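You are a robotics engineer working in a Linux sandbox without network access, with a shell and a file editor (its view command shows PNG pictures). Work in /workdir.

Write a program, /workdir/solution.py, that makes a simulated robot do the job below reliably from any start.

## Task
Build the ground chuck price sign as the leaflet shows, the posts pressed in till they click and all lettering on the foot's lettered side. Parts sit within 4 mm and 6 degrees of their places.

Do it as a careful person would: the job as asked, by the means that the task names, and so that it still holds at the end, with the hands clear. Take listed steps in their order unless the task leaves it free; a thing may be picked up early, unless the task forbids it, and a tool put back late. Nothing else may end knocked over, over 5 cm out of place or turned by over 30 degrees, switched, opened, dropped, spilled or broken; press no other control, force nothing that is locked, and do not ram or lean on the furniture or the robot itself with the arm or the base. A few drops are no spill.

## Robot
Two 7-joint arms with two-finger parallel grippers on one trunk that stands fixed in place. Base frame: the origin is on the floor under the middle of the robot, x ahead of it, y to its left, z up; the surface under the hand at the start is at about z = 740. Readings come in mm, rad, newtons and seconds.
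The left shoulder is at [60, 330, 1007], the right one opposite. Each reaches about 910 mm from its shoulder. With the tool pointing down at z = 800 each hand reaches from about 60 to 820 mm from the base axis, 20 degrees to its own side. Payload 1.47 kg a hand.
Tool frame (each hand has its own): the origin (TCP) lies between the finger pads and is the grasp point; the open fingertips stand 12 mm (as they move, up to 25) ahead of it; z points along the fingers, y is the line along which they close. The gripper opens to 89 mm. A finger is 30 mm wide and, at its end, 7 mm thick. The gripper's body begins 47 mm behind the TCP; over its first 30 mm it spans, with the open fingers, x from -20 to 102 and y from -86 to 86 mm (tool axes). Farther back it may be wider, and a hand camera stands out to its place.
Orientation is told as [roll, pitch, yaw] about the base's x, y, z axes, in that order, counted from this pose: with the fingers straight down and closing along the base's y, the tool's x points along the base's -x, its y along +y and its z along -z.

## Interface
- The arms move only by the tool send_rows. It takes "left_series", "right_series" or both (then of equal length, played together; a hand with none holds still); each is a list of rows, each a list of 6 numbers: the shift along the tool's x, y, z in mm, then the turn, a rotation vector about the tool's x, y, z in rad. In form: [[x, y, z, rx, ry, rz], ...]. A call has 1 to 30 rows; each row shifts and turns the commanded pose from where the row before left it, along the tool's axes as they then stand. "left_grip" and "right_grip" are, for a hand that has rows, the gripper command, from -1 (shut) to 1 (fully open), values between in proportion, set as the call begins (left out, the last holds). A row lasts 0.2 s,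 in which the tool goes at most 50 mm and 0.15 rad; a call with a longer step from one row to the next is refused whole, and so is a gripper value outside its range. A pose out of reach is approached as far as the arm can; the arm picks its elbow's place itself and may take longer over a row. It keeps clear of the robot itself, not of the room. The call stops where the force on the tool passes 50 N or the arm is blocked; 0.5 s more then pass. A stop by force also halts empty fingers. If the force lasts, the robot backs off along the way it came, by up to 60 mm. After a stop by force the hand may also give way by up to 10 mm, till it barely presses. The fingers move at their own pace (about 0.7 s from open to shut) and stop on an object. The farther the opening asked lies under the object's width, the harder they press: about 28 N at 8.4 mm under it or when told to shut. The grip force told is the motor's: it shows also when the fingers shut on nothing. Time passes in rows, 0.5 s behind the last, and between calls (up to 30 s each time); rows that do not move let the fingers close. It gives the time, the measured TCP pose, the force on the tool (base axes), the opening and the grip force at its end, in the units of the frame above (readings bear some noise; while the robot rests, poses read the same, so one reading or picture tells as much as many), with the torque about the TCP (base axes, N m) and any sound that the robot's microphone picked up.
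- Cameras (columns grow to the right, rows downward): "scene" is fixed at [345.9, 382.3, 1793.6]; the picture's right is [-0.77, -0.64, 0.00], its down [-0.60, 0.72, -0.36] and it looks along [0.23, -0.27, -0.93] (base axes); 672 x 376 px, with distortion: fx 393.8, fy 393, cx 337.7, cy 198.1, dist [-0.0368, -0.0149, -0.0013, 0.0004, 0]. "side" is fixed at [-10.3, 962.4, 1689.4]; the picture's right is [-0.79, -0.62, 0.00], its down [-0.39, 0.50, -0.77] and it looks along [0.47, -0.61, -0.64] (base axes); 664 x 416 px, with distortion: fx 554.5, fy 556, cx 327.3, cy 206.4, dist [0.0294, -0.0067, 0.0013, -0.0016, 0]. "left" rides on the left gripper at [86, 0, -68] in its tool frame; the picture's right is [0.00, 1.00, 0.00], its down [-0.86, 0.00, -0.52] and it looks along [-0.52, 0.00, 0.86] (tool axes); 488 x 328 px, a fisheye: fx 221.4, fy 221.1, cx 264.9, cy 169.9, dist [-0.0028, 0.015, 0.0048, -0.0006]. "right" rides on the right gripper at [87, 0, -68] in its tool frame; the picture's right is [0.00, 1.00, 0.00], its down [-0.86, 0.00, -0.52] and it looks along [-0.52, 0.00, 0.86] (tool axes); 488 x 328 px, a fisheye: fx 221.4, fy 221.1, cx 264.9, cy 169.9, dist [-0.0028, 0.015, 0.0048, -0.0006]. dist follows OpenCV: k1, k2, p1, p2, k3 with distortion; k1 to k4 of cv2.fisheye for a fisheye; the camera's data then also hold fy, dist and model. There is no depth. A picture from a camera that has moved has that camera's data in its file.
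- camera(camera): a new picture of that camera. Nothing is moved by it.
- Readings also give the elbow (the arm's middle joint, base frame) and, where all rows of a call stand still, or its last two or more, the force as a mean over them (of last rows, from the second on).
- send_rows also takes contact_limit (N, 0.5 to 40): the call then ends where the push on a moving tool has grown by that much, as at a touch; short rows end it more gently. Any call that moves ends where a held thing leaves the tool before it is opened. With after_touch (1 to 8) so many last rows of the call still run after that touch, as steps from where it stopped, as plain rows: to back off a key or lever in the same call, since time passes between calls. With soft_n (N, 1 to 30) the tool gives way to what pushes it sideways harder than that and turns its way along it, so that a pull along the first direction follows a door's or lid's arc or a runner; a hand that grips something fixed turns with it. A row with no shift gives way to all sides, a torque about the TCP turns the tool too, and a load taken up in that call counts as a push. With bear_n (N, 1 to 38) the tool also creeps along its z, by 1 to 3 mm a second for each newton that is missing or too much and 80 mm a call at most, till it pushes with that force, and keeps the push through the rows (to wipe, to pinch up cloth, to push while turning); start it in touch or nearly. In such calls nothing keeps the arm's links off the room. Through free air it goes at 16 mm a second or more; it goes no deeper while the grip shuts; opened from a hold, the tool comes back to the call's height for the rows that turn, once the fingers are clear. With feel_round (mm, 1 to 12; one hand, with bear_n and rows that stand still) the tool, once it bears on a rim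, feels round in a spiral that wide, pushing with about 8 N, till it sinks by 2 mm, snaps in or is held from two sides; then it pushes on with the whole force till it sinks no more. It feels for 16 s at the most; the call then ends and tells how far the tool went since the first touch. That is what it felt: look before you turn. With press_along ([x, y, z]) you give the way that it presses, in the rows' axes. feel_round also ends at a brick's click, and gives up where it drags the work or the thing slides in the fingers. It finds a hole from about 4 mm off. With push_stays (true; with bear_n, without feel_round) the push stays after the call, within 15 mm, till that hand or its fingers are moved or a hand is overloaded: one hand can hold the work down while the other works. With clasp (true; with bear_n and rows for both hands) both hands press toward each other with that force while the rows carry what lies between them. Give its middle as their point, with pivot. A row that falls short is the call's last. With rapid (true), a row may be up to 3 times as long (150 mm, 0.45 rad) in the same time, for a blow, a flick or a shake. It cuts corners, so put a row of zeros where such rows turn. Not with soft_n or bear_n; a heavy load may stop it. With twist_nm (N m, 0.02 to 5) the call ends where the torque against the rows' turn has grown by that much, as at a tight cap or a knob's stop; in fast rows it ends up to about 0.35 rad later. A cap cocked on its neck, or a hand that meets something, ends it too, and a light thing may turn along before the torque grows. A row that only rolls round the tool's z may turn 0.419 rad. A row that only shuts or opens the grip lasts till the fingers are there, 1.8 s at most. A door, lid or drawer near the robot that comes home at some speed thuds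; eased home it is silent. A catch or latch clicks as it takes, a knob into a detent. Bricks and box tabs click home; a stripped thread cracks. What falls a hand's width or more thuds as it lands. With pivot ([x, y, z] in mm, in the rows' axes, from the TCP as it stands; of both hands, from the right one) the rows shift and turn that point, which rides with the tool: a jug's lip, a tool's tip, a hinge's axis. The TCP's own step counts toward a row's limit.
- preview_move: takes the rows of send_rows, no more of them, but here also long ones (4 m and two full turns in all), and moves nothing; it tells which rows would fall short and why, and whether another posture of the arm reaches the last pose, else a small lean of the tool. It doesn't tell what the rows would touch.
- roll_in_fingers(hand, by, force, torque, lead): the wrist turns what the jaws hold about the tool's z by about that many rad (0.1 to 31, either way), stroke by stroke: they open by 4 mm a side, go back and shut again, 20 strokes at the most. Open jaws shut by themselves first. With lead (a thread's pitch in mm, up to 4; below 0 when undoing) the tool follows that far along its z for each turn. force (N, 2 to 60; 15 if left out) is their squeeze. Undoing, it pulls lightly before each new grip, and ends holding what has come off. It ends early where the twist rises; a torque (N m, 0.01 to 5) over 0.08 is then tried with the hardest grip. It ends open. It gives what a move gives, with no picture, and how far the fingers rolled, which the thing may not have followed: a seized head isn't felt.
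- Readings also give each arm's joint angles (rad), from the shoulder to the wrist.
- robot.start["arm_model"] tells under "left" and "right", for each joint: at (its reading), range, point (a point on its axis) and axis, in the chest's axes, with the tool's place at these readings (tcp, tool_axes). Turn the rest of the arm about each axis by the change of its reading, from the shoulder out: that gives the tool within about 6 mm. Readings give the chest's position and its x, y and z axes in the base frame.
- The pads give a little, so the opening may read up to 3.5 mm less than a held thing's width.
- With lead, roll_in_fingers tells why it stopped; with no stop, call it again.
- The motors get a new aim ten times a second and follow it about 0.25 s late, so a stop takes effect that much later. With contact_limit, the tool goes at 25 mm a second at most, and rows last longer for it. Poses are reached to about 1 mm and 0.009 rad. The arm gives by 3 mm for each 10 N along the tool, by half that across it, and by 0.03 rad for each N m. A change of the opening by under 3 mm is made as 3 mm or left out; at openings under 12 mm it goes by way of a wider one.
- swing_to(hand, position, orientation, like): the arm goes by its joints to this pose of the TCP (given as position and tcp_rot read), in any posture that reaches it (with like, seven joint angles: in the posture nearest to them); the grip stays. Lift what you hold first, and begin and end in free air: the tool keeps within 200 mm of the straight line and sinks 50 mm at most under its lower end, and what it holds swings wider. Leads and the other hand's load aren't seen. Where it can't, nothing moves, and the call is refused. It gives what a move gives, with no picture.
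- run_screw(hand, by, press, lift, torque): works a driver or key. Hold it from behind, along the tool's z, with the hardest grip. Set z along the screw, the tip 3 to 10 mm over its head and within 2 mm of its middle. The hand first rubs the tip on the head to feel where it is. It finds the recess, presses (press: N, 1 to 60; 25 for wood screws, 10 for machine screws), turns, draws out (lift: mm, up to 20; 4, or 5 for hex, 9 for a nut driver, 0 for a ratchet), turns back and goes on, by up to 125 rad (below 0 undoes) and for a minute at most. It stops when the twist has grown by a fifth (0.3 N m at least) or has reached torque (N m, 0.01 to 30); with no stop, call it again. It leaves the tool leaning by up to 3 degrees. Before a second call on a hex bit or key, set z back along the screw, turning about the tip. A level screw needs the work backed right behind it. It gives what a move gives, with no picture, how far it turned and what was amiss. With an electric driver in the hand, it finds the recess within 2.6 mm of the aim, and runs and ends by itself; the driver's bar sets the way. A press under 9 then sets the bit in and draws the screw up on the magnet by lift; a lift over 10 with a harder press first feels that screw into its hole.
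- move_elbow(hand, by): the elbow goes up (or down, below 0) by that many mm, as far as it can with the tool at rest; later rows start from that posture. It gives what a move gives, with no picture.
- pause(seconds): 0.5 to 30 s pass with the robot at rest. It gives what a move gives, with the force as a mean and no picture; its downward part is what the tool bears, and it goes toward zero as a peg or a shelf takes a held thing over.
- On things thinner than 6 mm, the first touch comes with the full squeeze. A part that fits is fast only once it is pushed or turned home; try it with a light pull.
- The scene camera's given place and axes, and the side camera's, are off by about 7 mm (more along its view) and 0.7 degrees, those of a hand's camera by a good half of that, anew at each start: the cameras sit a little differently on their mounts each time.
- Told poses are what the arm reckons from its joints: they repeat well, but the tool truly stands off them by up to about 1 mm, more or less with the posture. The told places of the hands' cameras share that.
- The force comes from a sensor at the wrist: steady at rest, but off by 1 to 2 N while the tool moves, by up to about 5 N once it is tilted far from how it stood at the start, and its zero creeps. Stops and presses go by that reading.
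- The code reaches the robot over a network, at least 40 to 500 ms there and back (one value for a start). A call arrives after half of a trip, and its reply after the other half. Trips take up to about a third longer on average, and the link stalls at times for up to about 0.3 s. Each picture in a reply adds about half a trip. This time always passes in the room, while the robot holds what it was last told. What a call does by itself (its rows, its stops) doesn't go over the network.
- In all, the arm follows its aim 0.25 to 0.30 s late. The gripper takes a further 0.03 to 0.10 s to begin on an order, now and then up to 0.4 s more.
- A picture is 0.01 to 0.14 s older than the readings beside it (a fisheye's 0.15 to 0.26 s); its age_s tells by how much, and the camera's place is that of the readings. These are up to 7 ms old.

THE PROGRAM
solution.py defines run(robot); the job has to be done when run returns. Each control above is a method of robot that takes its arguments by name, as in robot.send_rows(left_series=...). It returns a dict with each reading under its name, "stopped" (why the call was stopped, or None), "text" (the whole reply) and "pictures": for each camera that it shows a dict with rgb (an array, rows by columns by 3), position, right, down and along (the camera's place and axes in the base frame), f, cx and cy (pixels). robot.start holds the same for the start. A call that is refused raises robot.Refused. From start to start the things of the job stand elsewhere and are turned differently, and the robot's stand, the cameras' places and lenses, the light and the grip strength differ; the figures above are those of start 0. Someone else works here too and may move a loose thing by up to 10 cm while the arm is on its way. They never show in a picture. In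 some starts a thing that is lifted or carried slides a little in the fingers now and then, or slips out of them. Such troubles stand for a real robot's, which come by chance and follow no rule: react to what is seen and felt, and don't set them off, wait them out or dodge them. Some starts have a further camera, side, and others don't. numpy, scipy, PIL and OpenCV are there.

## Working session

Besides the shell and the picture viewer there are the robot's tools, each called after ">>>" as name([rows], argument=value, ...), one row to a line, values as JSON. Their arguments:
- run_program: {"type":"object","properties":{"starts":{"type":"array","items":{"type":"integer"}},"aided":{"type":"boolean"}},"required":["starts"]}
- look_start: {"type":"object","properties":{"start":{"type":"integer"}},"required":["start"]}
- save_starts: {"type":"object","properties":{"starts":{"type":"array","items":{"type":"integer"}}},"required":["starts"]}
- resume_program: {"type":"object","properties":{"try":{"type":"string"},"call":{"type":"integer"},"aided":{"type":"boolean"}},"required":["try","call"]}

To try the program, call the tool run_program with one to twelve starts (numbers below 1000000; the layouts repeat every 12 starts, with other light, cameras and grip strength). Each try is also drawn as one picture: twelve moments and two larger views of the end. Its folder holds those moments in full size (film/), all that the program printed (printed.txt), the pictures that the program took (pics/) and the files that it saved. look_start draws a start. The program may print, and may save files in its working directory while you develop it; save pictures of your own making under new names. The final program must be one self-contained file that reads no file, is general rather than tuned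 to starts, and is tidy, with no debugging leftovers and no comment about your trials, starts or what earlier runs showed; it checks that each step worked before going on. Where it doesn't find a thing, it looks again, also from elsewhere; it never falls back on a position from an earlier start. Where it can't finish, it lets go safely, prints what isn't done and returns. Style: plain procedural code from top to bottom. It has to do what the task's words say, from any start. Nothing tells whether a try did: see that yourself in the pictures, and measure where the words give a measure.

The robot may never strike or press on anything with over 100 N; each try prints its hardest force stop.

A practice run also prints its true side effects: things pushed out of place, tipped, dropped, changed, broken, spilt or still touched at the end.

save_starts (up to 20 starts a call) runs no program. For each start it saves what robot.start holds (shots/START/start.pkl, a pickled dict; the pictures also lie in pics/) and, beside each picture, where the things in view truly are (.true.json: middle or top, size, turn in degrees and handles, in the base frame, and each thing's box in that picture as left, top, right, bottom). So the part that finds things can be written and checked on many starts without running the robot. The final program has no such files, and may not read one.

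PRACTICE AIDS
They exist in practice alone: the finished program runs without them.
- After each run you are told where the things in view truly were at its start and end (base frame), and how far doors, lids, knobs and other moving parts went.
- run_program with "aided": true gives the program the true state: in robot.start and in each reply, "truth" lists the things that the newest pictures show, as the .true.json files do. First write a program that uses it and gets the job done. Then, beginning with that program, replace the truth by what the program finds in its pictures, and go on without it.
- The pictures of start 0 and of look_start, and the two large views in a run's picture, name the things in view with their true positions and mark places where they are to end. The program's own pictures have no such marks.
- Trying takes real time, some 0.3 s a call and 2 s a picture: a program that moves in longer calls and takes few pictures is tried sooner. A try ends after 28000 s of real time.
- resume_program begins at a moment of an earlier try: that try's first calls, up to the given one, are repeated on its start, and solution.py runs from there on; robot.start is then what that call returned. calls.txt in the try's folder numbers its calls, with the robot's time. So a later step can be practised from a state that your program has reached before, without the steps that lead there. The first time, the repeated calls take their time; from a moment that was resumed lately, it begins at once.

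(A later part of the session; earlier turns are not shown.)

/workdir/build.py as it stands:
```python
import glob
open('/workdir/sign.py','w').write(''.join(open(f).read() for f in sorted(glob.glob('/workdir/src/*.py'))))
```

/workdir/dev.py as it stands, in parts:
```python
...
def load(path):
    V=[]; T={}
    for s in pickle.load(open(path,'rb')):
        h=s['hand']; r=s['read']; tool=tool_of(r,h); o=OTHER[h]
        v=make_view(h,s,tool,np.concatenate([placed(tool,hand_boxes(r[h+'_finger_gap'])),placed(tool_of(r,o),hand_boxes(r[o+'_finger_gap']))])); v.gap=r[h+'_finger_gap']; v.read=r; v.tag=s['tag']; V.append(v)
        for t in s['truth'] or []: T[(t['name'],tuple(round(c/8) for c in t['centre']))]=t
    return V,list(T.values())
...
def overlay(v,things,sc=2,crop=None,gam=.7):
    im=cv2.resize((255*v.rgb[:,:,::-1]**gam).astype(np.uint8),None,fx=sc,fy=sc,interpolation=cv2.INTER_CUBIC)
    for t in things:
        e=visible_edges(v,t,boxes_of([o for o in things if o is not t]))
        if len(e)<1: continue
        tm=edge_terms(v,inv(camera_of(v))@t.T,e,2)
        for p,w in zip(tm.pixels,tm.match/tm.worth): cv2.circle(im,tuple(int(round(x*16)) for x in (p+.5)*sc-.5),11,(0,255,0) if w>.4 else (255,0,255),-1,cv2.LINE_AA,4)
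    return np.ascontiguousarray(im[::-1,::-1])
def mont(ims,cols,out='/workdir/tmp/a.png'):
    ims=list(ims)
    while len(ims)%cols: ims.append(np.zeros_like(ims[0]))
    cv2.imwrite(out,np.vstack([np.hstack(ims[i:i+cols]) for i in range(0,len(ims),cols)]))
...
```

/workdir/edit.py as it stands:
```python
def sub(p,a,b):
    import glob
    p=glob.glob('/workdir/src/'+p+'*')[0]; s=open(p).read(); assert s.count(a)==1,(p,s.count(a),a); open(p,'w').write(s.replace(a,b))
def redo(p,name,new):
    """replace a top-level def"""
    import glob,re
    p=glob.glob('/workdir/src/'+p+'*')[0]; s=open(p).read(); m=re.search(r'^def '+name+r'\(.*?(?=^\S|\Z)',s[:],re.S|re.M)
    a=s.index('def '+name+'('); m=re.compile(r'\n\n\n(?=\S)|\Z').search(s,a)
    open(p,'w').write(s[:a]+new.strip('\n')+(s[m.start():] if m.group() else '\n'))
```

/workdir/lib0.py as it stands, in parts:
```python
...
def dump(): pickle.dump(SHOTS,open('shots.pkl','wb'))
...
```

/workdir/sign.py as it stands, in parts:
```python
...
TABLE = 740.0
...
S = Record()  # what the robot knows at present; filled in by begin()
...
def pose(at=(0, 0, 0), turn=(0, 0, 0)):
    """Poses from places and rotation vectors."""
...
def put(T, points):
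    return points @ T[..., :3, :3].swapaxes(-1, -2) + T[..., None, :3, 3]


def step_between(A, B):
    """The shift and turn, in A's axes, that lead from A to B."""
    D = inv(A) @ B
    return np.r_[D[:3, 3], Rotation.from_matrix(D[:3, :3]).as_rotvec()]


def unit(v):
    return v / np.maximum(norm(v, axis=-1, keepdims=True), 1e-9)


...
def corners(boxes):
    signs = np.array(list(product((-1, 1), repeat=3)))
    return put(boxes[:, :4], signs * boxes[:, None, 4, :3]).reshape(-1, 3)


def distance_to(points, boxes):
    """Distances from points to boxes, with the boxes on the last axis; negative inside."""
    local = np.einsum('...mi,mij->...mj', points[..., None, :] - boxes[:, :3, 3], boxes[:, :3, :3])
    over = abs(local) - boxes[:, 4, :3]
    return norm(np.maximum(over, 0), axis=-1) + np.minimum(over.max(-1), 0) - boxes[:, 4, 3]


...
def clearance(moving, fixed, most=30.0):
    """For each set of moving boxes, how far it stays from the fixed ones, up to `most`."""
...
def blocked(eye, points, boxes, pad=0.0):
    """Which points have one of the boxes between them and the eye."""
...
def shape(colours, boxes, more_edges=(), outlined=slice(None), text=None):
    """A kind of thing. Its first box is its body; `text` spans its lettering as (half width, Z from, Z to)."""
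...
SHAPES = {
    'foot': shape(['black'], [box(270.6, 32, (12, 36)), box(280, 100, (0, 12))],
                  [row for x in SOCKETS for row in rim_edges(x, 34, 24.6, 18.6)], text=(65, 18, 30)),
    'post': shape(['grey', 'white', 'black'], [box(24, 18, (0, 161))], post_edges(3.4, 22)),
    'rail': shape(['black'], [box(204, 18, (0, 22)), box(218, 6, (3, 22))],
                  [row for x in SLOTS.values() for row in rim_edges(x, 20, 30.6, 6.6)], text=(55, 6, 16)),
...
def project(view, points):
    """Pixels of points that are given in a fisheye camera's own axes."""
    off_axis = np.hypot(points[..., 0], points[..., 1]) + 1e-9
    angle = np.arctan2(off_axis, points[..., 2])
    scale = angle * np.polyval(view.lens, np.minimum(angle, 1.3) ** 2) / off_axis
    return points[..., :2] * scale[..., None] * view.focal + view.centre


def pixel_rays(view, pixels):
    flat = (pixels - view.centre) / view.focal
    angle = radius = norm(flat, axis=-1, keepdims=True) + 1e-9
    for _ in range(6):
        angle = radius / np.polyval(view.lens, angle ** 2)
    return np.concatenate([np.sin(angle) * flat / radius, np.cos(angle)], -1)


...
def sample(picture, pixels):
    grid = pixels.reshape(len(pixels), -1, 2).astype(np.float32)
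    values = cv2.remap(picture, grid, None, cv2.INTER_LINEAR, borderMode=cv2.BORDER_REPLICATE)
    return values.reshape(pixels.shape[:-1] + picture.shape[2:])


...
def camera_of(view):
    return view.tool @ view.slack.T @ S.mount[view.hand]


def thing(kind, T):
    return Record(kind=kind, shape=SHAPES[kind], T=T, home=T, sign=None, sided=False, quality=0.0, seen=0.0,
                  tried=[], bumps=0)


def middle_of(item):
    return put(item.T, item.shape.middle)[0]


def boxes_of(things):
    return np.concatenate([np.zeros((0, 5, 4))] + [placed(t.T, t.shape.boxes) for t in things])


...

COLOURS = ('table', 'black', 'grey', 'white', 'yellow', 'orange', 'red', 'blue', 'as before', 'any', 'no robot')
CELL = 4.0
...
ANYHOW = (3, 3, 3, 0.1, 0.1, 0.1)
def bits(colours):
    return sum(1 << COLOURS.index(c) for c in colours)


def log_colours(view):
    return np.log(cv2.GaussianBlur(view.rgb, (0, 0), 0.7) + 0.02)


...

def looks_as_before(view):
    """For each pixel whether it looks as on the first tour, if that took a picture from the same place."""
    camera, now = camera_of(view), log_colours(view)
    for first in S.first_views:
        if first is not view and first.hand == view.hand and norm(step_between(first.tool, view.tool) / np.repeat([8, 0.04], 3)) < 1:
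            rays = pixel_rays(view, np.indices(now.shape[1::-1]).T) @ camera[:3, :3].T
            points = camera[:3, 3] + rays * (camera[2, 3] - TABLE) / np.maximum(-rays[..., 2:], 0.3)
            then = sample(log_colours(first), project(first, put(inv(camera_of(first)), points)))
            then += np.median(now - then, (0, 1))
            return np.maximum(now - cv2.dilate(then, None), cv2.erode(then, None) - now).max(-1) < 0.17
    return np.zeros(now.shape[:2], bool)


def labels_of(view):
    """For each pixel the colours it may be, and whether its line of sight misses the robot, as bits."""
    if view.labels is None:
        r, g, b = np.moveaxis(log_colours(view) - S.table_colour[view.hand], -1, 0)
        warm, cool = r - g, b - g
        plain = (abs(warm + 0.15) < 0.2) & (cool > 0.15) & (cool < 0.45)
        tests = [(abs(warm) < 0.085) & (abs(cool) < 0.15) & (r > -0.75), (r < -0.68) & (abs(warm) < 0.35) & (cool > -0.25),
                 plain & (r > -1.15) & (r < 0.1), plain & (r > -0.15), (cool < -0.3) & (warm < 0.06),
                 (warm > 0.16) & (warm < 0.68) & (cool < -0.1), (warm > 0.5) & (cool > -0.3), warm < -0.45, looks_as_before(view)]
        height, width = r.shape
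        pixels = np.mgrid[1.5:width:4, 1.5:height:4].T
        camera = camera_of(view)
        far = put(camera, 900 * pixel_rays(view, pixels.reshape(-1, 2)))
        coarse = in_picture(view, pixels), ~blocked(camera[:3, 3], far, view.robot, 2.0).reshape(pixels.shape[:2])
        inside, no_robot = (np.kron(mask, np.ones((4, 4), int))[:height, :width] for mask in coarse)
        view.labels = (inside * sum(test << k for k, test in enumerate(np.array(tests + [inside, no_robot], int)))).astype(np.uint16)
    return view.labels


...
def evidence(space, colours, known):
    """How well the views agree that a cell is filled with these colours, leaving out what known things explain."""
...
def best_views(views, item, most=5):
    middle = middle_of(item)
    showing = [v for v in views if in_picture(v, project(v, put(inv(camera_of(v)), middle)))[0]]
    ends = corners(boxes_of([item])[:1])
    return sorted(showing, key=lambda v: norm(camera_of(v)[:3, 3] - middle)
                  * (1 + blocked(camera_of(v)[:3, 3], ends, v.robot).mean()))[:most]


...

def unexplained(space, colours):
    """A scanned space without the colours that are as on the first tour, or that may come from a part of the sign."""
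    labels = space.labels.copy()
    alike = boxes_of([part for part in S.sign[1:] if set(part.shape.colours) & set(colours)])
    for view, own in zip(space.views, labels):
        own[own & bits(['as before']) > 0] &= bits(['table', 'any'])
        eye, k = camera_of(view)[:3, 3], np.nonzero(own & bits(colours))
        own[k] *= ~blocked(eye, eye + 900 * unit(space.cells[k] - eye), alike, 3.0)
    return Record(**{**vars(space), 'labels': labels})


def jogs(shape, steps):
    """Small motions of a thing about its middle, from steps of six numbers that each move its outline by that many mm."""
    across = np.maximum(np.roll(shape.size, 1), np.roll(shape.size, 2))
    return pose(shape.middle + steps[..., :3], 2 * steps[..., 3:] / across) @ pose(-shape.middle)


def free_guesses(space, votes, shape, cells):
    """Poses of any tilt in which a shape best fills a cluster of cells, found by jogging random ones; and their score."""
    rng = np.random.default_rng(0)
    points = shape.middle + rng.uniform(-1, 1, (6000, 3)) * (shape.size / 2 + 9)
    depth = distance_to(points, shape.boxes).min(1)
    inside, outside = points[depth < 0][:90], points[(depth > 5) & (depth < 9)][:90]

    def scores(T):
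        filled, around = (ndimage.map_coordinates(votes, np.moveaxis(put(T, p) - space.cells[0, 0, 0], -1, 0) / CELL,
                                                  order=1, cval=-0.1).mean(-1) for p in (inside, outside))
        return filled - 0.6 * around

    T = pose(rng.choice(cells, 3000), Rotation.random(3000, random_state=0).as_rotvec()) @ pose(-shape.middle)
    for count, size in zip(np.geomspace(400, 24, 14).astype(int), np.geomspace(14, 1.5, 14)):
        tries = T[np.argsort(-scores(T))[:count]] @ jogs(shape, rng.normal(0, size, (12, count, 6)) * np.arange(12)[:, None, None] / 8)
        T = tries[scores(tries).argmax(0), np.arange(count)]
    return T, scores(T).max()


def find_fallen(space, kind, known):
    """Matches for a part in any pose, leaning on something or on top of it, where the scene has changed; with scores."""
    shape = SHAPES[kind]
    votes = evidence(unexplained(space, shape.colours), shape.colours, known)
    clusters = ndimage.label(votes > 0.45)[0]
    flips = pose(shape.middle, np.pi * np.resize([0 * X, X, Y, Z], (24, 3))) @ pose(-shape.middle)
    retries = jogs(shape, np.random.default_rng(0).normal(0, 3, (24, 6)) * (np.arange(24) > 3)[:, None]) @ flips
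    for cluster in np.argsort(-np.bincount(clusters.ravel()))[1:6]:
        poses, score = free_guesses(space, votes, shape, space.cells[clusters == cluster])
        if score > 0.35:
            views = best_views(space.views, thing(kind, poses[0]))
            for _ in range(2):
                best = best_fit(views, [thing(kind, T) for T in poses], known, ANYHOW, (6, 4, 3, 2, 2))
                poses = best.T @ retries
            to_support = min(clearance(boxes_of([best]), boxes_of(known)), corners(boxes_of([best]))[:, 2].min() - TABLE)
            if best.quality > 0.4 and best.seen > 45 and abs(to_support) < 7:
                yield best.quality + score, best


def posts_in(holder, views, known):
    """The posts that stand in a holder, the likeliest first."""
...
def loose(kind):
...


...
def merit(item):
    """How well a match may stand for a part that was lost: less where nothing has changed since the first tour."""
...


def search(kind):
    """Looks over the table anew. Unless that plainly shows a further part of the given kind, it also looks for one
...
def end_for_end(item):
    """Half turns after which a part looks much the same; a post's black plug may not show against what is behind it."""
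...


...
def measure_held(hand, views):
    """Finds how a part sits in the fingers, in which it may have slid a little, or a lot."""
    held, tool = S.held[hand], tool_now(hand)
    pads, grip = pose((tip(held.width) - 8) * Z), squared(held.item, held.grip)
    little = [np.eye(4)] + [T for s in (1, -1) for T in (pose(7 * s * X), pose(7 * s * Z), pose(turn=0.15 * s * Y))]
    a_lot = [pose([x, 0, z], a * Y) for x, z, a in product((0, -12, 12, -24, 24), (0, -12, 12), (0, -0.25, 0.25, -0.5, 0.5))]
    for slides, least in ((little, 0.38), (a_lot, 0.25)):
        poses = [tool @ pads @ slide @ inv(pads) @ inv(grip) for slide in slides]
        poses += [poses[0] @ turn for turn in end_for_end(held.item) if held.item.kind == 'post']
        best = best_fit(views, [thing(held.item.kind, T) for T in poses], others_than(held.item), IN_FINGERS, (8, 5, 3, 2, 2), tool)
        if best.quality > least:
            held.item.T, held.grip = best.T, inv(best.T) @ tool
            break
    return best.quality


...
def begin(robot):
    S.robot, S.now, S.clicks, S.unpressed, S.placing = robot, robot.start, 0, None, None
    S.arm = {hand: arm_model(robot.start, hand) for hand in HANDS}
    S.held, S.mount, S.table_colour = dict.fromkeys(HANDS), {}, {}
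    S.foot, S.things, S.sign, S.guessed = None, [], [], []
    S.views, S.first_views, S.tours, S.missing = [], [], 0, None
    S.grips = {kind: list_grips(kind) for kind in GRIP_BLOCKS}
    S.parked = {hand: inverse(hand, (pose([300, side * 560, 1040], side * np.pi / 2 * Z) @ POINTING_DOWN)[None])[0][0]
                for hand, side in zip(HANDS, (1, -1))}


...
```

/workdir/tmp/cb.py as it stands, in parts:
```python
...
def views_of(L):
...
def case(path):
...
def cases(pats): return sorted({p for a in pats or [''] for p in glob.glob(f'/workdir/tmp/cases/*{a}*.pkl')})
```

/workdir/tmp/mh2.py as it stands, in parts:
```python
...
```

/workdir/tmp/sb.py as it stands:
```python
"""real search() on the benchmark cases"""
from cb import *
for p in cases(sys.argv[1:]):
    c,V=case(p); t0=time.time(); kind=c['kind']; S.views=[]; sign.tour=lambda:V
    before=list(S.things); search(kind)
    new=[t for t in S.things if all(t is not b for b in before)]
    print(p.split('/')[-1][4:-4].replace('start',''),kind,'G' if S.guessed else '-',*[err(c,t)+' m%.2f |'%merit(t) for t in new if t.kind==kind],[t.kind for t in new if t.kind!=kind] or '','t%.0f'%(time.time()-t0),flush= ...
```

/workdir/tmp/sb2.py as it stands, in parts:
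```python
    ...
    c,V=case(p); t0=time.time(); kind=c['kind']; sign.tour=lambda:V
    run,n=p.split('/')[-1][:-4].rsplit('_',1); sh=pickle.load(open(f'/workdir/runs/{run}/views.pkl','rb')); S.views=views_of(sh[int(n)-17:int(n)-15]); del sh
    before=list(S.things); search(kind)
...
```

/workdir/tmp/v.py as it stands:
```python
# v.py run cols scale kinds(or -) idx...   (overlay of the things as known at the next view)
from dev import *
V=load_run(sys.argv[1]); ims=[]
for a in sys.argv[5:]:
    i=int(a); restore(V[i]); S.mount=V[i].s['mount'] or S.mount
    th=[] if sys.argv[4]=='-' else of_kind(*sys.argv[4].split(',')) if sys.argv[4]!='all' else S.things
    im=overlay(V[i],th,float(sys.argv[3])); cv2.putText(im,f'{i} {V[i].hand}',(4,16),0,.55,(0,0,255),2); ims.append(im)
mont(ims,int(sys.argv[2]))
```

```bash
cd /workdir && cat > tmp/sb3.py <<'E'
from cb import *
fg,bf=sign.free_guesses,sign.best_fit
def free_guesses(space,votes,shape,cells):
    T,s=fg(space,votes,shape,cells); print('   cluster',len(cells),cells.min(0).round(),cells.max(0).round(),'s%.2f'%s,put(T[0],shape.middle)[0].round()); return T,s
def best_fit(views,c,o,doubt,*a,**k):
    b=bf(views,c,o,doubt,*a,**k)
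    if len(c)==24: print('      fit',middle_of(b).round(),'q%.2f seen %.0f gap %.1f'%(b.quality,b.seen,min(clearance(boxes_of([b]), boxes_of(o)), corners(boxes_of([b]))[:, 2].min() - TABLE)))
    return b
sign.free_guesses,sign.best_fit=free_guesses,best_fit
ts=sign.take_stock
def take_stock(v):
    r=ts(v); print('  stock',[(middle_of(t).round().tolist(),round(t.quality,2),round(merit(t),2)) for t in loose(kind)]); return r
sign.take_stock=take_stock
for p in cases(sys.argv[1:]):
    c,V=case(p); t0=time.time(); kind=c['kind']; sign.tour=lambda:V; print(p[-20:],[np.round(t['centre']).tolist() for t in c['lost']])
    run,n=p.split('/')[-1][:-4].rsplit('_',1); sh=pickle.load(open(f'/workdir/runs/{run}/views.pkl','rb')); S.views=views_of(sh[int(n)-17:int(n)-15]); del sh
    search(kind)
E
python tmp/sb3.py 57_51 35_184 57_360 43_152
```

```text
/016_start35_184.pkl [[682.0, 75.0, 750.0]]
  stock []
   cluster 19 [678.  24. 742.] [694.  32. 754.] s0.21 [680.  56. 757.]
   cluster 12 [654.  56. 754.] [662.  60. 774.] s0.26 [671.  63. 769.]
   cluster 3 [650.  56. 774.] [650.  56. 782.] s0.25 [669.  63. 774.]
   cluster 3 [702.  68. 742.] [706.  68. 746.] s0.25 [671.  63. 769.]
   cluster 1 [662.  56. 770.] [662.  56. 770.] s0.26 [671.  64. 773.]
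   cluster 34 [608.  94. 846.] [612. 178. 846.] s0.23 [611. 163. 838.]
   cluster 23 [584. 174. 926.] [584. 198. 942.] s0.29 [585. 174. 930.]
   cluster 20 [576. 138. 958.] [576. 170. 966.] s0.28 [591. 133. 908.]
   cluster 20 [572.  34. 970.] [576.  66. 978.] s0.22 [576.  77. 964.]
   cluster 18 [580. 158. 942.] [580. 182. 954.] s0.27 [590. 149. 912.]
/017_start43_152.pkl [[722.0, 59.0, 777.0]]
  stock []
   cluster 208 [710.  12. 762.] [742. 100. 806.] s0.48 [728.  64. 784.]
      fit [726.  65. 788.] q0.61 seen 123 gap 1.5
      fit [723.  64. 792.] q0.61 seen 131 gap 6.1
   cluster 6 [722.  52. 762.] [722.  68. 766.] s0.46 [727.  57. 785.]
      fit [724.  58. 789.] q0.64 seen 124 gap 3.1
      fit [723.  59. 791.] q0.63 seen 125 gap 5.2
   cluster 6 [718.  52. 766.] [718.  64. 770.] s0.46 [726.  64. 786.]
      fit [723.  63. 793.] q0.60 seen 133 gap 7.2
      fit [723.  64. 793.] q0.60 seen 133 gap 7.4
   cluster 4 [714.  72. 806.] [714.  80. 810.] s0.46 [727.  54. 783.]
      fit [723.  60. 792.] q0.61 seen 133 gap 6.1
      fit [723.  59. 792.] q0.61 seen 133 gap 6.1
   cluster 3 [730.  40. 774.] [730.  48. 774.] s0.47 [727.  63. 785.]
      fit [725.  64. 789.] q0.58 seen 133 gap 3.9
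      fit [723.  63. 792.] q0.59 seen 133 gap 7.1
   cluster 199 [712.  12. 762.] [740. 100. 806.] s0.47 [727.  56. 783.]
      fit [724.  58. 790.] q0.62 seen 124 gap 4.5
      fit [723.  59. 792.] q0.61 seen 124 gap 5.7
   cluster 65 [568. -36. 966.] [576.  20. 986.] s0.25 [573. -16. 969.]
   cluster 48 [608. -84. 846.] [612.  20. 850.] s0.25 [609. -52. 849.]
   cluster 19 [580.  28. 938.] [584.  52. 950.] s0.25 [582.  51. 937.]
   cluster 18 [576. -44. 954.] [580. -12. 966.] s0.25 [576. -43. 961.]
/020_start57_360.pkl [[612.0, -17.0, 954.0], [615.0, -17.0, 955.0]]
  stock []
   cluster 1 [698.  76. 774.] [698.  76. 774.] s0.22 [702.  82. 771.]
   cluster 1515 [588. -65. 886.] [640.  23. 986.] s0.60 [616. -27. 970.]
      fit [615. -18. 930.] q0.29 seen 112 gap -8.8
      fit [615. -21. 930.] q0.31 seen 140 gap -9.1
   cluster 138 [552. -49. 938.] [592.   3. 986.] s0.59 [604. -39. 963.]
      fit [615. -13. 932.] q0.27 seen 120 gap -9.1
      fit [616. -20. 935.] q0.32 seen 156 gap -6.9
   cluster 17 [644. -41. 890.] [656. -29. 906.] s0.55 [616. -13. 927.]
      fit [616.  -9. 928.] q0.29 seen 111 gap -9.2
      fit [618. -17. 931.] q0.32 seen 149 gap -6.3
   cluster 16 [608.   7. 850.] [608.  67. 850.] s0.29 [627. -15. 899.]
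   cluster 11 [608. -93. 854.] [608. -61. 858.] s0.43 [622. -41. 914.]
      fit [635. -47. 882.] q0.43 seen 24 gap -8.5
      fit [634. -51. 884.] q0.45 seen 68 gap -8.7
s/020_start57_51.pkl [[606.0, -190.0, 782.0]]
  stock []
   cluster 1220 [ 594. -280.  766.] [626. -96. 810.] s0.63 [ 608. -193.  792.]
      fit [ 610. -189.  791.] q0.27 seen 315 gap 7.8
      fit [ 602. -190.  786.] q0.37 seen 295 gap 4.7
   cluster 659 [ 706. -384.  774.] [ 750. -244.  810.] s0.49 [ 731. -321.  780.]
      fit [ 733. -311.  776.] q0.11 seen 151 gap -5.6
      fit [ 737. -322.  772.] q0.19 seen 127 gap -24.3
   cluster 283 [ 754. -436.  742.] [ 778. -256.  758.] s0.49 [ 728. -319.  780.]
      fit [ 738. -324.  772.] q0.21 seen 110 gap -26.1
      fit [ 738. -320.  767.] q0.31 seen 98 gap -28.7
   cluster 42 [ 930. -584.  802.] [ 962. -556.  810.] s0.25 [ 966. -582.  800.]
   cluster 11 [ 890. -648.  746.] [ 910. -644.  754.] s0.23 [ 906. -635.  801.]
   cluster 1339 [ 456. -201.  914.] [516. -69. 986.] s0.41 [476. -97. 944.]
      fit [ 486. -149.  960.] q0.09 seen 64 gap 30.0
      fit [ 481. -151.  957.] q0.16 seen 62 gap 30.0
   cluster 939 [ 560. -145.  910.] [592.   3. 986.] s0.40 [ 579. -108.  928.]
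      fit [583. -60. 924.] q0.19 seen 459 gap 30.0
      fit [581. -64. 928.] q0.23 seen 414 gap 30.0
   cluster 683 [ 592. -201.  770.] [620. -93. 818.] s0.47 [ 606. -113.  791.]
      fit [ 606. -158.  794.] q0.22 seen 344 gap 3.5
      fit [ 606. -157.  795.] q0.23 seen 341 gap 4.4
   cluster 498 [ 756. -201.  946.] [ 804. -149.  986.] s0.36 [ 792. -136.  973.]
      fit [ 759. -168.  975.] q0.05 seen 100 gap 30.0
      fit [ 760. -170.  981.] q0.04 seen 92 gap 30.0
   cluster 372 [ 768. -125.  938.] [804. -45. 986.] s0.37 [773. -65. 960.]
      fit [758. -95. 956.] q0.20 seen 143 gap 30.0
      fit [759. -97. 955.] q0.19 seen 147 gap 30.0
```

```bash
cd /workdir && cat > tmp/e25.py <<'E'
import sys; sys.path.insert(0,'/workdir')
from edit import *
sub('d_',"'blue', 'as before', 'any'","'blue', 'as before', 'new', 'any'")
redo('d_','looks_as_before','''def changes_in(view):
    """How far each pixel differs from the first tour's picture from the same place; NaN if there is none."""
    camera, now = camera_of(view), log_colours(view)
    for first in S.first_views:
        if first is not view and first.hand == view.hand and norm(step_between(first.tool, view.tool) / np.repeat([8, 0.04], 3)) < 1:
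            rays = pixel_rays(view, np.indices(now.shape[1::-1]).T) @ camera[:3, :3].T
            points = camera[:3, 3] + rays * (camera[2, 3] - TABLE) / np.maximum(-rays[..., 2:], 0.3)
            then = sample(log_colours(first), project(first, put(inv(camera_of(first)), points)))
            then += np.median(now - then, (0, 1))
            return np.maximum(now - cv2.dilate(then, None), cv2.erode(then, None) - now).max(-1)
    return np.full(now.shape[:2], np.nan)
''')
sub('d_',"warm, cool = r - g, b - g\n","warm, cool, change = r - g, b - g, changes_in(view)\n")
sub('d_',"warm < -0.45, looks_as_before(view)]","warm < -0.45,\n                 change < 0.17, change > 0.25]")
redo('d_','unexplained','''def unexplained(space, colours):
    """A scanned space in which these colours stand for what has come since the first tour and is no part of the sign."""
    labels = space.labels.copy()
    alike = [part for part in S.sign[1:] if set(part.shape.colours) & set(colours)]
    for view, own in zip(space.views, labels):
        eye = camera_of(view)[:3, 3]
        own[own & bits(['as before']) > 0] &= bits(['table', 'any'])
        coloured, new = own & bits(colours) > 0, own & bits(['new', 'table']) == bits(['new'])
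        own[coloured] *= ~blocked(eye, eye + 900 * unit(space.cells[coloured] - eye), boxes_of(alike), 3.0)
        new[new] = ~blocked(eye, eye + 900 * unit(space.cells[new] - eye), boxes_of(S.sign[1:]), 3.0)
        own[new] |= bits(colours)
    return Record(**{**vars(space), 'labels': labels})
''')
redo('d_','free_guesses','''def free_guesses(space, votes, shape, cells):
    """Poses of any tilt in which a shape best fills a cluster of cells, found by jogging random ones; and their score."""
    points = shape.middle + S.random.uniform(-1, 1, (6000, 3)) * (shape.size / 2 + 9)
    depth = distance_to(points, shape.boxes).min(1)
    inside, outside = points[depth < 0][:90], points[(depth > 5) & (depth < 9)][:90]

    def scores(T):
        filled, around = (ndimage.map_coordinates(votes, np.moveaxis(put(T, p) - space.cells[0, 0, 0], -1, 0) / CELL,
                                                  order=1, cval=-0.1).mean(-1) for p in (inside, outside))
        return filled - 0.6 * around

    T = pose(S.random.choice(cells, 3000), 3 * S.random.normal(size=(3000, 3))) @ pose(-shape.middle)
    for count, size in zip(np.geomspace(400, 24, 14).astype(int), np.geomspace(20, 2, 14)):
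        tries = T[np.argsort(-scores(T))[:count]] @ jogs(shape, np.linspace(0, np.full(count, size), 12))
        T = tries[scores(tries).argmax(0), np.arange(count)]
    return T, scores(T).max()
''')
redo('d_','jogs','''def jogs(shape, sizes):
    """Random motions of a shape about its middle, which move its outline by about so many mm."""
    shifts, turns = S.random.normal(size=(2, *sizes.shape, 3)) * sizes[..., None]
    across = np.maximum(np.roll(shape.size, 1), np.roll(shape.size, 2))
    return pose(shape.middle + shifts, 2 * turns / across) @ pose(-shape.middle)
''')
redo('d_','find_fallen','''def find_fallen(space, kind, known):
    """Matches for a part in any pose, leaning on something or on top of it, where the scene has changed; with scores."""
    shape = SHAPES[kind]
    votes = evidence(unexplained(space, shape.colours), shape.colours, known)
    clusters = ndimage.label(votes > 0.45)[0]
    sizes = np.bincount(clusters.ravel())
    flips = pose(shape.middle, np.pi * np.resize([0 * X, X, Y, Z], (24, 3))) @ pose(-shape.middle)
    for cluster in [k for k in np.argsort(-sizes)[1:6] if sizes[k] > 15]:
        poses, score = free_guesses(space, votes, shape, space.cells[clusters == cluster])
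        if score > 0.35:
            views = best_views(space.views, thing(kind, poses[0]))
            for least in (0, 0.2, 0.25, 0.3, 0.35):
                best = best_fit(views, [thing(kind, T) for T in poses], known, ANYHOW, (6, 4, 3, 2, 2))
                poses = best.T @ jogs(shape, np.repeat([0, 2, 3, 4, 6, 8], 4)) @ flips
                if not least < best.quality < 0.75:
                    break
            to_support = min(clearance(boxes_of([best]), boxes_of(known)), corners(boxes_of([best]))[:, 2].min() - TABLE)
            if best.quality > 0.4 and best.seen > 45 and abs(to_support) < 7:
                yield best.quality + score, best
''')
sub('i_',"S.foot, S.things, S.sign, S.guessed = None, [], [], []","S.foot, S.things, S.sign, S.guessed, S.random = None, [], [], [], np.random.default_rng(0)")
E
python tmp/e25.py; python build.py
(python tmp/sb2.py 57_360 58_77 55_43 57_51 57_270 57_206 59_138 59_194 59_46 31_186 41_136 > tmp/f1.txt 2>&1 &) ; timeout 570 python tmp/sb2.py 43_152 2_177 32_158 34_49 35_184 36_43 36_87 37_43 44_50 38_203 45_66 > tmp/f2.txt 2>&1; sleep 20; cat tmp/f1.txt tmp/f2.txt
```

```text
31_186 flag G d267.5 q0.53 tilt 141/109 m0.53 |  t27
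41_136 tile G d  1.3 q0.69 tilt 107/106 m0.69 |  t23
55_43 post G d  1.4 q0.78 tilt 104/103 m0.68 |  t29
57_206 tile G d  2.7 q0.85 tilt 111/111 m0.85 |  t14
57_270 tile G d  1.0 q0.86 tilt  90/ 90 m0.86 |  t25
57_360 flag -  t25
57_51 post G d  0.4 q0.78 tilt  97/ 97 m0.68 |  t37
58_77 rail G d  1.3 q0.67 tilt  18/ 18 m0.65 |  t24
59_138 tile G d  1.1 q0.81 tilt 101/101 m0.81 |  t20
59_194 tile G d  0.5 q0.81 tilt 101/101 m0.81 |  t19
59_46 post - d  1.0 q0.74 tilt  90/ 90 m0.73 |  t7
2_177 bar G d  2.3 q0.62 tilt  94/ 90 m0.62 |  t26
32_158 bar - d 11.8 q0.59 tilt  90/ 90 m0.59 |  t30
34_49 post G d  1.2 q0.58 tilt  96/ 96 m0.57 |  t37
35_184 flag -  t20
36_43 post - d  1.5 q0.67 tilt   0/  0 m0.60 | ['flag'] t27
36_87 post G d  0.8 q0.72 tilt  97/ 96 m0.70 | ['flag'] t41
38_203 flag - d  0.6 q0.68 tilt   0/  0 m0.51 |  t18
43_152 flag G d  8.2 q0.60 tilt  36/  0 m0.53 |  t21
37_43 post G d 21.9 q0.79 tilt  90/ 90 m0.75 |  t30
44_50 post G d  2.3 q0.73 tilt  84/ 84 m0.68 |  t35
45_66 rail G d  1.1 q0.85 tilt   2/  0 m0.66 |  t17
```

```bash
cd /workdir && sed -i 's/if len(c)==24: print/if len(c)==24 and b.quality>0.3: print/' tmp/sb3.py && python tmp/sb3.py 35_184 31_186 | cut -c1-110; ./py tmp/v.py 016_start35 3 1 - 167 168 174 175 182 183; cp tmp/a.png tmp/b.png
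```

```text
/016_start31_186.pkl [[673.0, -147.0, 752.0]]
  stock []
   cluster 1750 [590. 240. 758.] [634. 476. 790.] s0.61 [605. 279. 765.]
   cluster 1045 [706.  12. 762.] [750. 108. 806.] s0.59 [727.  64. 781.]
      fit [724.  67. 770.] q0.31 seen 92 gap -14.3
      fit [723.  64. 772.] q0.34 seen 96 gap -16.1
      fit [723.  63. 772.] q0.38 seen 101 gap -16.5
      fit [723.  64. 773.] q0.36 seen 96 gap -16.0
      fit [723.  64. 773.] q0.37 seen 97 gap -15.5
   cluster 877 [ 802. -260.  770.] [ 866. -160.  810.] s0.74 [ 832. -198.  785.]
   cluster 452 [ 842. -280.  742.] [ 886. -172.  766.] s0.68 [ 842. -220.  774.]
   cluster 22 [750.  40. 742.] [754.  68. 754.] s0.55 [723.  58. 773.]
      fit [722.  57. 773.] q0.36 seen 96 gap -14.4
      fit [722.  56. 774.] q0.35 seen 98 gap -13.5
      fit [722.  54. 775.] q0.36 seen 101 gap -13.2
      fit [722.  53. 775.] q0.35 seen 100 gap -13.0
      fit [722.  53. 775.] q0.38 seen 104 gap -12.9
   cluster 1040 [704.  12. 762.] [748. 108. 802.] s0.58 [727.  71. 781.]
   cluster 447 [560. 104. 922.] [580. 196. 986.] s0.45 [571. 154. 960.]
      fit [571. 136. 970.] q0.31 seen 85 gap 24.6
      fit [571. 135. 970.] q0.31 seen 88 gap 24.8
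      fit [571. 138. 970.] q0.34 seen 72 gap 24.2
      fit [571. 138. 969.] q0.32 seen 73 gap 23.8
   cluster 283 [428. 128. 918.] [472. 192. 962.] s0.58 [448. 140. 939.]
   cluster 146 [576. -60. 934.] [584.  40. 970.] s0.35 [577.  -9. 960.]
   cluster 77 [568. -72. 974.] [572.  32. 986.] s0.38 [575.  -9. 968.]
      fit [577.   2. 954.] q0.38 seen 66 gap 6.6
      fit [577.  -0. 953.] q0.53 seen 73 gap 3.5
      fit [577.  -0. 953.] q0.54 seen 78 gap 3.5
      fit [577.  -0. 953.] q0.55 seen 78 gap 3.5
      fit [577.  -1. 954.] q0.53 seen 73 gap 3.8
/016_start35_184.pkl [[682.0, 75.0, 750.0]]
  stock []
   cluster 1060 [578. 348. 758.] [614. 580. 790.] s0.54 [593. 378. 773.]
   cluster 953 [782. -96. 770.] [838.   8. 810.] s0.77 [812. -44. 785.]
   cluster 857 [702. 120. 762.] [758. 212. 798.] s0.59 [737. 163. 768.]
   cluster 361 [ 834. -104.  742.] [858.   4. 762.] s0.71 [813. -39. 785.]
   cluster 23 [678.  24. 742.] [698.  32. 754.] s0.25 [669.  62. 757.]
   cluster 862 [704. 114. 762.] [760. 214. 798.] s0.59 [736. 164. 770.]
   cluster 557 [556. 170. 922.] [572. 262. 986.] s0.51 [564. 212. 949.]
   cluster 449 [552. 294. 918.] [576. 346. 986.] s0.46 [565. 328. 942.]
   cluster 138 [784. -50. 778.] [804.  -6. 810.] s0.38 [790. -24. 803.]
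   cluster 137 [420. 150. 930.] [456. 194. 970.] s0.37 [432. 183. 954.]
```

View /workdir/tmp/b.png

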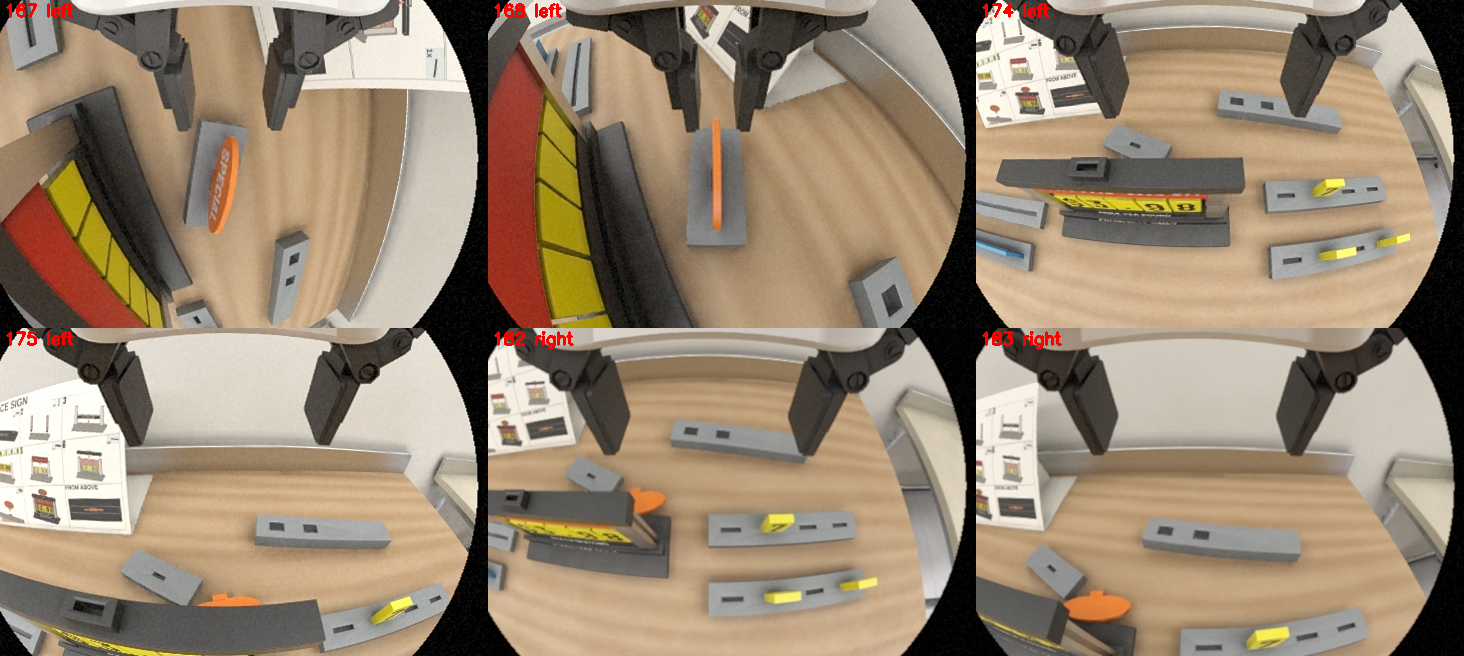

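```bash
cd /workdir && cat > tmp/e26.py <<'E'
import sys; sys.path.insert(0,'/workdir')
from edit import *
sub('d_',"'blue', 'as before', 'new', 'any'","'blue', 'as before', 'any'")
sub('d_',"warm, cool, change = r - g, b - g, changes_in(view)\n","warm, cool = r - g, b - g\n")
sub('d_',"warm < -0.45,\n                 change < 0.17, change > 0.25]","warm < -0.45, looks_as_before(view)]")
redo('d_','changes_in','''def looks_as_before(view):
    """For each pixel whether it looks as on the first tour, if that took a picture from the same place."""
    camera, now = camera_of(view), log_colours(view)
    for first in S.first_views:
        if first is not view and first.hand == view.hand and norm(step_between(first.tool, view.tool) / np.repeat([8, 0.04], 3)) < 1:
            rays = pixel_rays(view, np.indices(now.shape[1::-1]).T) @ camera[:3, :3].T
            points = camera[:3, 3] + rays * (camera[2, 3] - TABLE) / np.maximum(-rays[..., 2:], 0.3)
            then = sample(log_colours(first), project(first, put(inv(camera_of(first)), points)))
            then += np.median(now - then, (0, 1))
            return np.maximum(now - cv2.dilate(then, None), cv2.erode(then, None) - now).max(-1) < 0.17
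    return np.zeros(now.shape[:2], bool)
''')
redo('d_','unexplained','''def unexplained(space, colours):
    """A scanned space without the colours that are as on the first tour, and without the sights in which
    the sign hides a cell or may lend it its colour."""
    labels = np.where(space.labels & bits(['as before']) > 0, space.labels & bits(['table', 'any']), space.labels)
    alike = boxes_of([part for part in S.sign[1:] if set(part.shape.colours) & set(colours)])
    coloured = (labels & bits(colours) > 0).any(0)
    cells = space.cells[coloured]
    for view, own in zip(space.views, labels):
        eye = camera_of(view)[:3, 3]
        own[coloured] *= ~blocked(eye, cells, boxes_of(S.sign[1:])) & ~blocked(eye, eye + 900 * unit(cells - eye), alike, 3.0)
    return Record(**{**vars(space), 'labels': labels})
''')
E
python tmp/e26.py; python build.py
(python tmp/sb2.py 57_360 58_77 55_43 57_51 57_270 57_206 59_138 59_194 59_46 > tmp/f1.txt 2>&1; python tmp/sb.py 57_360 58_77 55_43 57_51 57_270 >> tmp/f1.txt 2>&1 ) & timeout 570 python tmp/sb.py 43_152 2_177 32_158 34_49 35_184 36_43 36_87 37_43 44_50 38_203 45_66 31_186 41_136 35_146 54_247 > tmp/f2.txt 2>&1; wait; cat tmp/f1.txt tmp/f2.txt
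```

```text
55_43 post G d  1.3 q0.78 tilt 103/103 m0.68 |  t22
57_206 tile G d  1.8 q0.87 tilt 111/111 m0.87 |  t10
57_270 tile G d  1.0 q0.87 tilt  90/ 90 m0.87 |  t26
57_360 flag G d109.8 q0.52 tilt 100/ 40 m0.52 |  t22
57_51 post G d  0.5 q0.76 tilt  97/ 97 m0.66 |  t36
58_77 rail G d  1.3 q0.67 tilt  18/ 18 m0.65 |  t29
59_138 tile G d  1.0 q0.81 tilt 101/101 m0.81 |  t17
59_194 tile G d  0.5 q0.81 tilt 101/101 m0.81 |  t18
59_46 post - d  1.0 q0.74 tilt  90/ 90 m0.73 |  t8
55_43 post G d  1.3 q0.82 tilt 104/103 m0.71 |  t24
57_270 tile G d  1.2 q0.83 tilt  91/ 90 m0.83 |  t22
57_360 flag G d  1.5 q0.60 tilt  41/ 41 m0.59 |  t23
57_51 post G d  2.5 q0.77 tilt  97/ 97 m0.68 |  t30
58_77 rail G d  4.1 q0.60 tilt  19/ 18 m0.57 |  t26
2_177 bar G d  2.3 q0.65 tilt  94/ 90 m0.65 |  t31
31_186 flag G d  3.2 q0.84 tilt 106/109 m0.84 |  t15
32_158 bar - d 11.7 q0.57 tilt  90/ 90 m0.57 |  t43
34_49 post G d  1.4 q0.58 tilt  96/ 96 m0.56 |  t31
35_146 panel - d  1.7 q0.80 tilt   0/  0 m0.36 |  t6
35_184 flag G d  1.4 q0.85 tilt  74/ 75 m0.85 |  t17
36_43 post -  t19
36_87 post G d  1.0 q0.75 tilt  96/ 96 m0.73 | ['flag'] t42
38_203 flag - d  0.6 q0.65 tilt   0/  0 m0.38 |  t7
43_152 flag G d 10.4 q0.77 tilt  33/  0 m0.55 |  t15
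37_43 post G d  1.5 q0.81 tilt  90/ 90 m0.79 |  t22
41_136 tile G d  1.4 q0.89 tilt 106/106 m0.89 |  t13
44_50 post G d  2.3 q0.73 tilt  84/ 84 m0.68 |  t34
45_66 rail G d  1.1 q0.85 tilt   2/  0 m0.67 |  t21
54_247 panel - d  0.7 q0.75 tilt   0/  0 m0.32 |  t5
```

```bash
cd /workdir && cat > tmp/sb4.py <<'E'
from cb import *
p=cases(sys.argv[1:])[0]; c,V=case(p); kind=c['kind']; S.views=[]; sign.tour=lambda:V
print([(t.kind,middle_of(t).round()) for t in S.things if 'flag' in t.kind],c['lost'])
search(kind); b=loose(kind)[-1]; ims=[]
print([(t.kind,middle_of(t).round()) for t in S.things if 'flag' in t.kind])
for v in best_views(V,b,4):
    im=overlay(v,[b],3)[::-1,::-1]; u,w=(project(v,put(inv(camera_of(v)),middle_of(b)))[0]*3).astype(int)
    ims.append(np.pad(im,((140,140),(180,180),(0,0)))[w:w+280,u:u+360][::-1,::-1])
mont(ims,4)
E
python tmp/sb4.py 43_152; W=130 ./lgs 017_start43 'examine <flag' 16
```

```text
[('flag holder', array([730.,  57., 750.]))] [{'name': 'offer flag', 'centre': [722.0, 59.0, 777.0], 'size': [104.0, 6.0, 55.0], 'yaw': -96.0, 'tilt': 0, 'foot_top_z': [749.0, 804.0]}]
[('flag holder', array([730.,  57., 750.])), ('flag', array([728.,  54., 784.]))]
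897 > examine <flag [731 57.29 776] q0.56>
909  < settle 0.13 <flag [730 57.18 776] q0.11>
915  < settle 0.26 <flag [729 57.36 776] q0.13>
916 < examine SETBACK the flag is not where it was
970  < take_stock {}
971  stock foot:0.73 leaflet:0.57 panel holder:0.76 spare panel:0.72 panel holder:0.68 flag holder:0.19 tile:0.79 tile:0.81 tile:0
972 > examine <flag [728 52.53 767] q0.44>
979  < settle 0.39 <flag [727 53.36 767] q0.39>
983  < settle 0.77 <flag [722 58.45 776] q0.77>
984  ink flag [None, None] None
985  ink flag [None, None] None
986  ink flag [None, None] None
988  truth offer flag est-true [0.51 -0.55 -0.5] yaw -96.0 tilt 0 est yaw -96.2 tilt 0.0
989 < plan_pick {cost=0.36 hand=left width=6.00 spare=14.00} <flag [722 58.45 776] q0.77>
990 > pick_up <flag [722 58.45 776] q0.77> {cost=0.36 hand=left width=6.00 spare=14.00}
999 > show left
```

View /workdir/tmp/a.png

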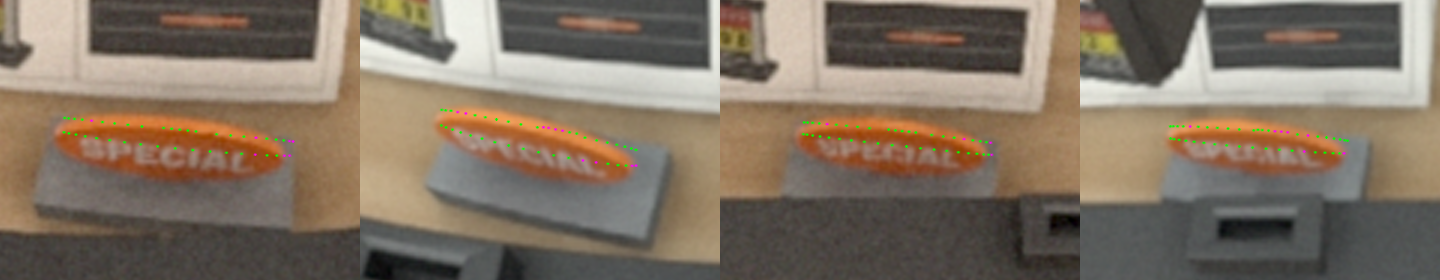

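```bash
cd /workdir && python - <<'E'
import json
d=json.load(open('inject.json'))
d.update({"60":{"putpost":[1,10,-8],"putrail":[1,8,0],"putbar":[1,9,5]},"61":{"post":[1,0.9],"putpanel":[1,7,0],"putflag":[1,9,0]},
"62":{"putpost":[3,-9,0],"putrail":[1,-7,12],"put1tile":[3,8,0]},"63":{"putpanel":[1,-8,6],"putbar":[1,-10,-15],"putflag":[1,-8,10]}})
json.dump(d,open('inject.json','w'))
E
python build.py; python tmp/lint.py; timeout 560 python tmp/mh2.py new 2>&1 | cut -c1-900; ls tmp/mh_*
```

```text
unused []
S unset set() lines 2183 longest 139
post 83 q pct [0.45 0.52 0.67] err pct [ 1.73 21.06 40.11]
rail 22 q pct [0.48 0.49 0.54] err pct [1.1  1.49 1.95]
tile 199 q pct [0.46 0.6  0.7 ] err pct [1.03 2.04 9.5 ]
panel 22 q pct [0.49 0.56 0.64] err pct [0.77 1.13 1.95]
bar 18 q pct [0.4  0.44 0.51] err pct [1.57 2.17 4.14]
flag 28 q pct [0.61 0.69 0.79] err pct [0.8  1.45 1.64]
[('24', 24, 'post', np.float64(0.61), np.float64(40.1)), ('28', 31, 'post', np.float64(0.73), np.float64(20.9)), ('28', 33, 'post', np.float64(0.58), np.float64(21.1)), ('28', 37, 'post', np.float64(0.52), np.float64(21.5)), ('28', 39, 'post', np.float64(0.51), np.float64(21.0)), ('28', 41, 'post', np.float64(0.48), np.float64(21.3)), ('28', 43, 'post', np.float64(0.48), np.float64(21.0)), ('28', 51, 'post', np.float64(0.63), np.float64(21.4)), ('28', 53, 'post', np.float64(0.68), np.float64(21.2)), ('28', 57, 'post', np.float64(0.72), np.float64(21.0)), ('28', 63, 'post', np.float64(0.72), np.float64(20.9)), ('36', 59, 'post', np.float64(0.59), np.float64(3.9)), ('36', 129, 'tile', np.float64(0.65), np.float64(5.3)), ('36', 131, 'tile', np.float64(0.51), np.float64(5.5)), ('36', 201, 'bar', np.float64(0.48), np.float64(4.1)), ('38', 59, 'post', np.float64(0.6), np.float64(21.4)), ('39',
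tmp/mh_new.pkl
tmp/mh_old.pkl
```

```bash
cd /workdir && cat > tmp/e27.py <<'E'
import sys; sys.path.insert(0,'/workdir')
from edit import *
sub('h_',"for turn in end_for_end(held.item) if held.item.kind == 'post']","for turn in end_for_end(held.item) if held.item.kind == 'post' and slides is a_lot]")
E
python tmp/e27.py; python build.py; timeout 560 python tmp/mh2.py new 2>&1 | sed 's/np.float64//g' | cut -c1-900
```

```text
post 83 q pct [0.4  0.48 0.65] err pct [ 1.53  2.75 21.36]
rail 22 q pct [0.48 0.49 0.54] err pct [1.1  1.49 1.95]
tile 199 q pct [0.46 0.6  0.7 ] err pct [1.03 2.04 9.5 ]
panel 22 q pct [0.49 0.56 0.64] err pct [0.77 1.13 1.95]
bar 18 q pct [0.4  0.44 0.51] err pct [1.57 2.17 4.14]
flag 28 q pct [0.61 0.69 0.79] err pct [0.8  1.45 1.64]
[('28', 33, 'post', (0.58), (21.1)), ('36', 59, 'post', (0.59), (3.9)), ('36', 129, 'tile', (0.65), (5.3)), ('36', 131, 'tile', (0.51), (5.5)), ('36', 201, 'bar', (0.48), (4.1)), ('38', 59, 'post', (0.6), (21.4)), ('41', 40, 'post', (0.64), (3.1)), ('41', 120, 'tile', (0.63), (4.4)), ('42', 30, 'post', (0.53), (4.0)), ('42', 32, 'post', (0.54), (3.6)), ('42', 34, 'post', (0.52), (4.2)), ('42', 36, 'post', (0.55), (3.5)), ('42', 104, 'tile', (0.79), (3.0)), ('43', 64, 'tile', (0.62), (3.2)), ('43', 99, 'tile', (0.68), (9.5))]
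```

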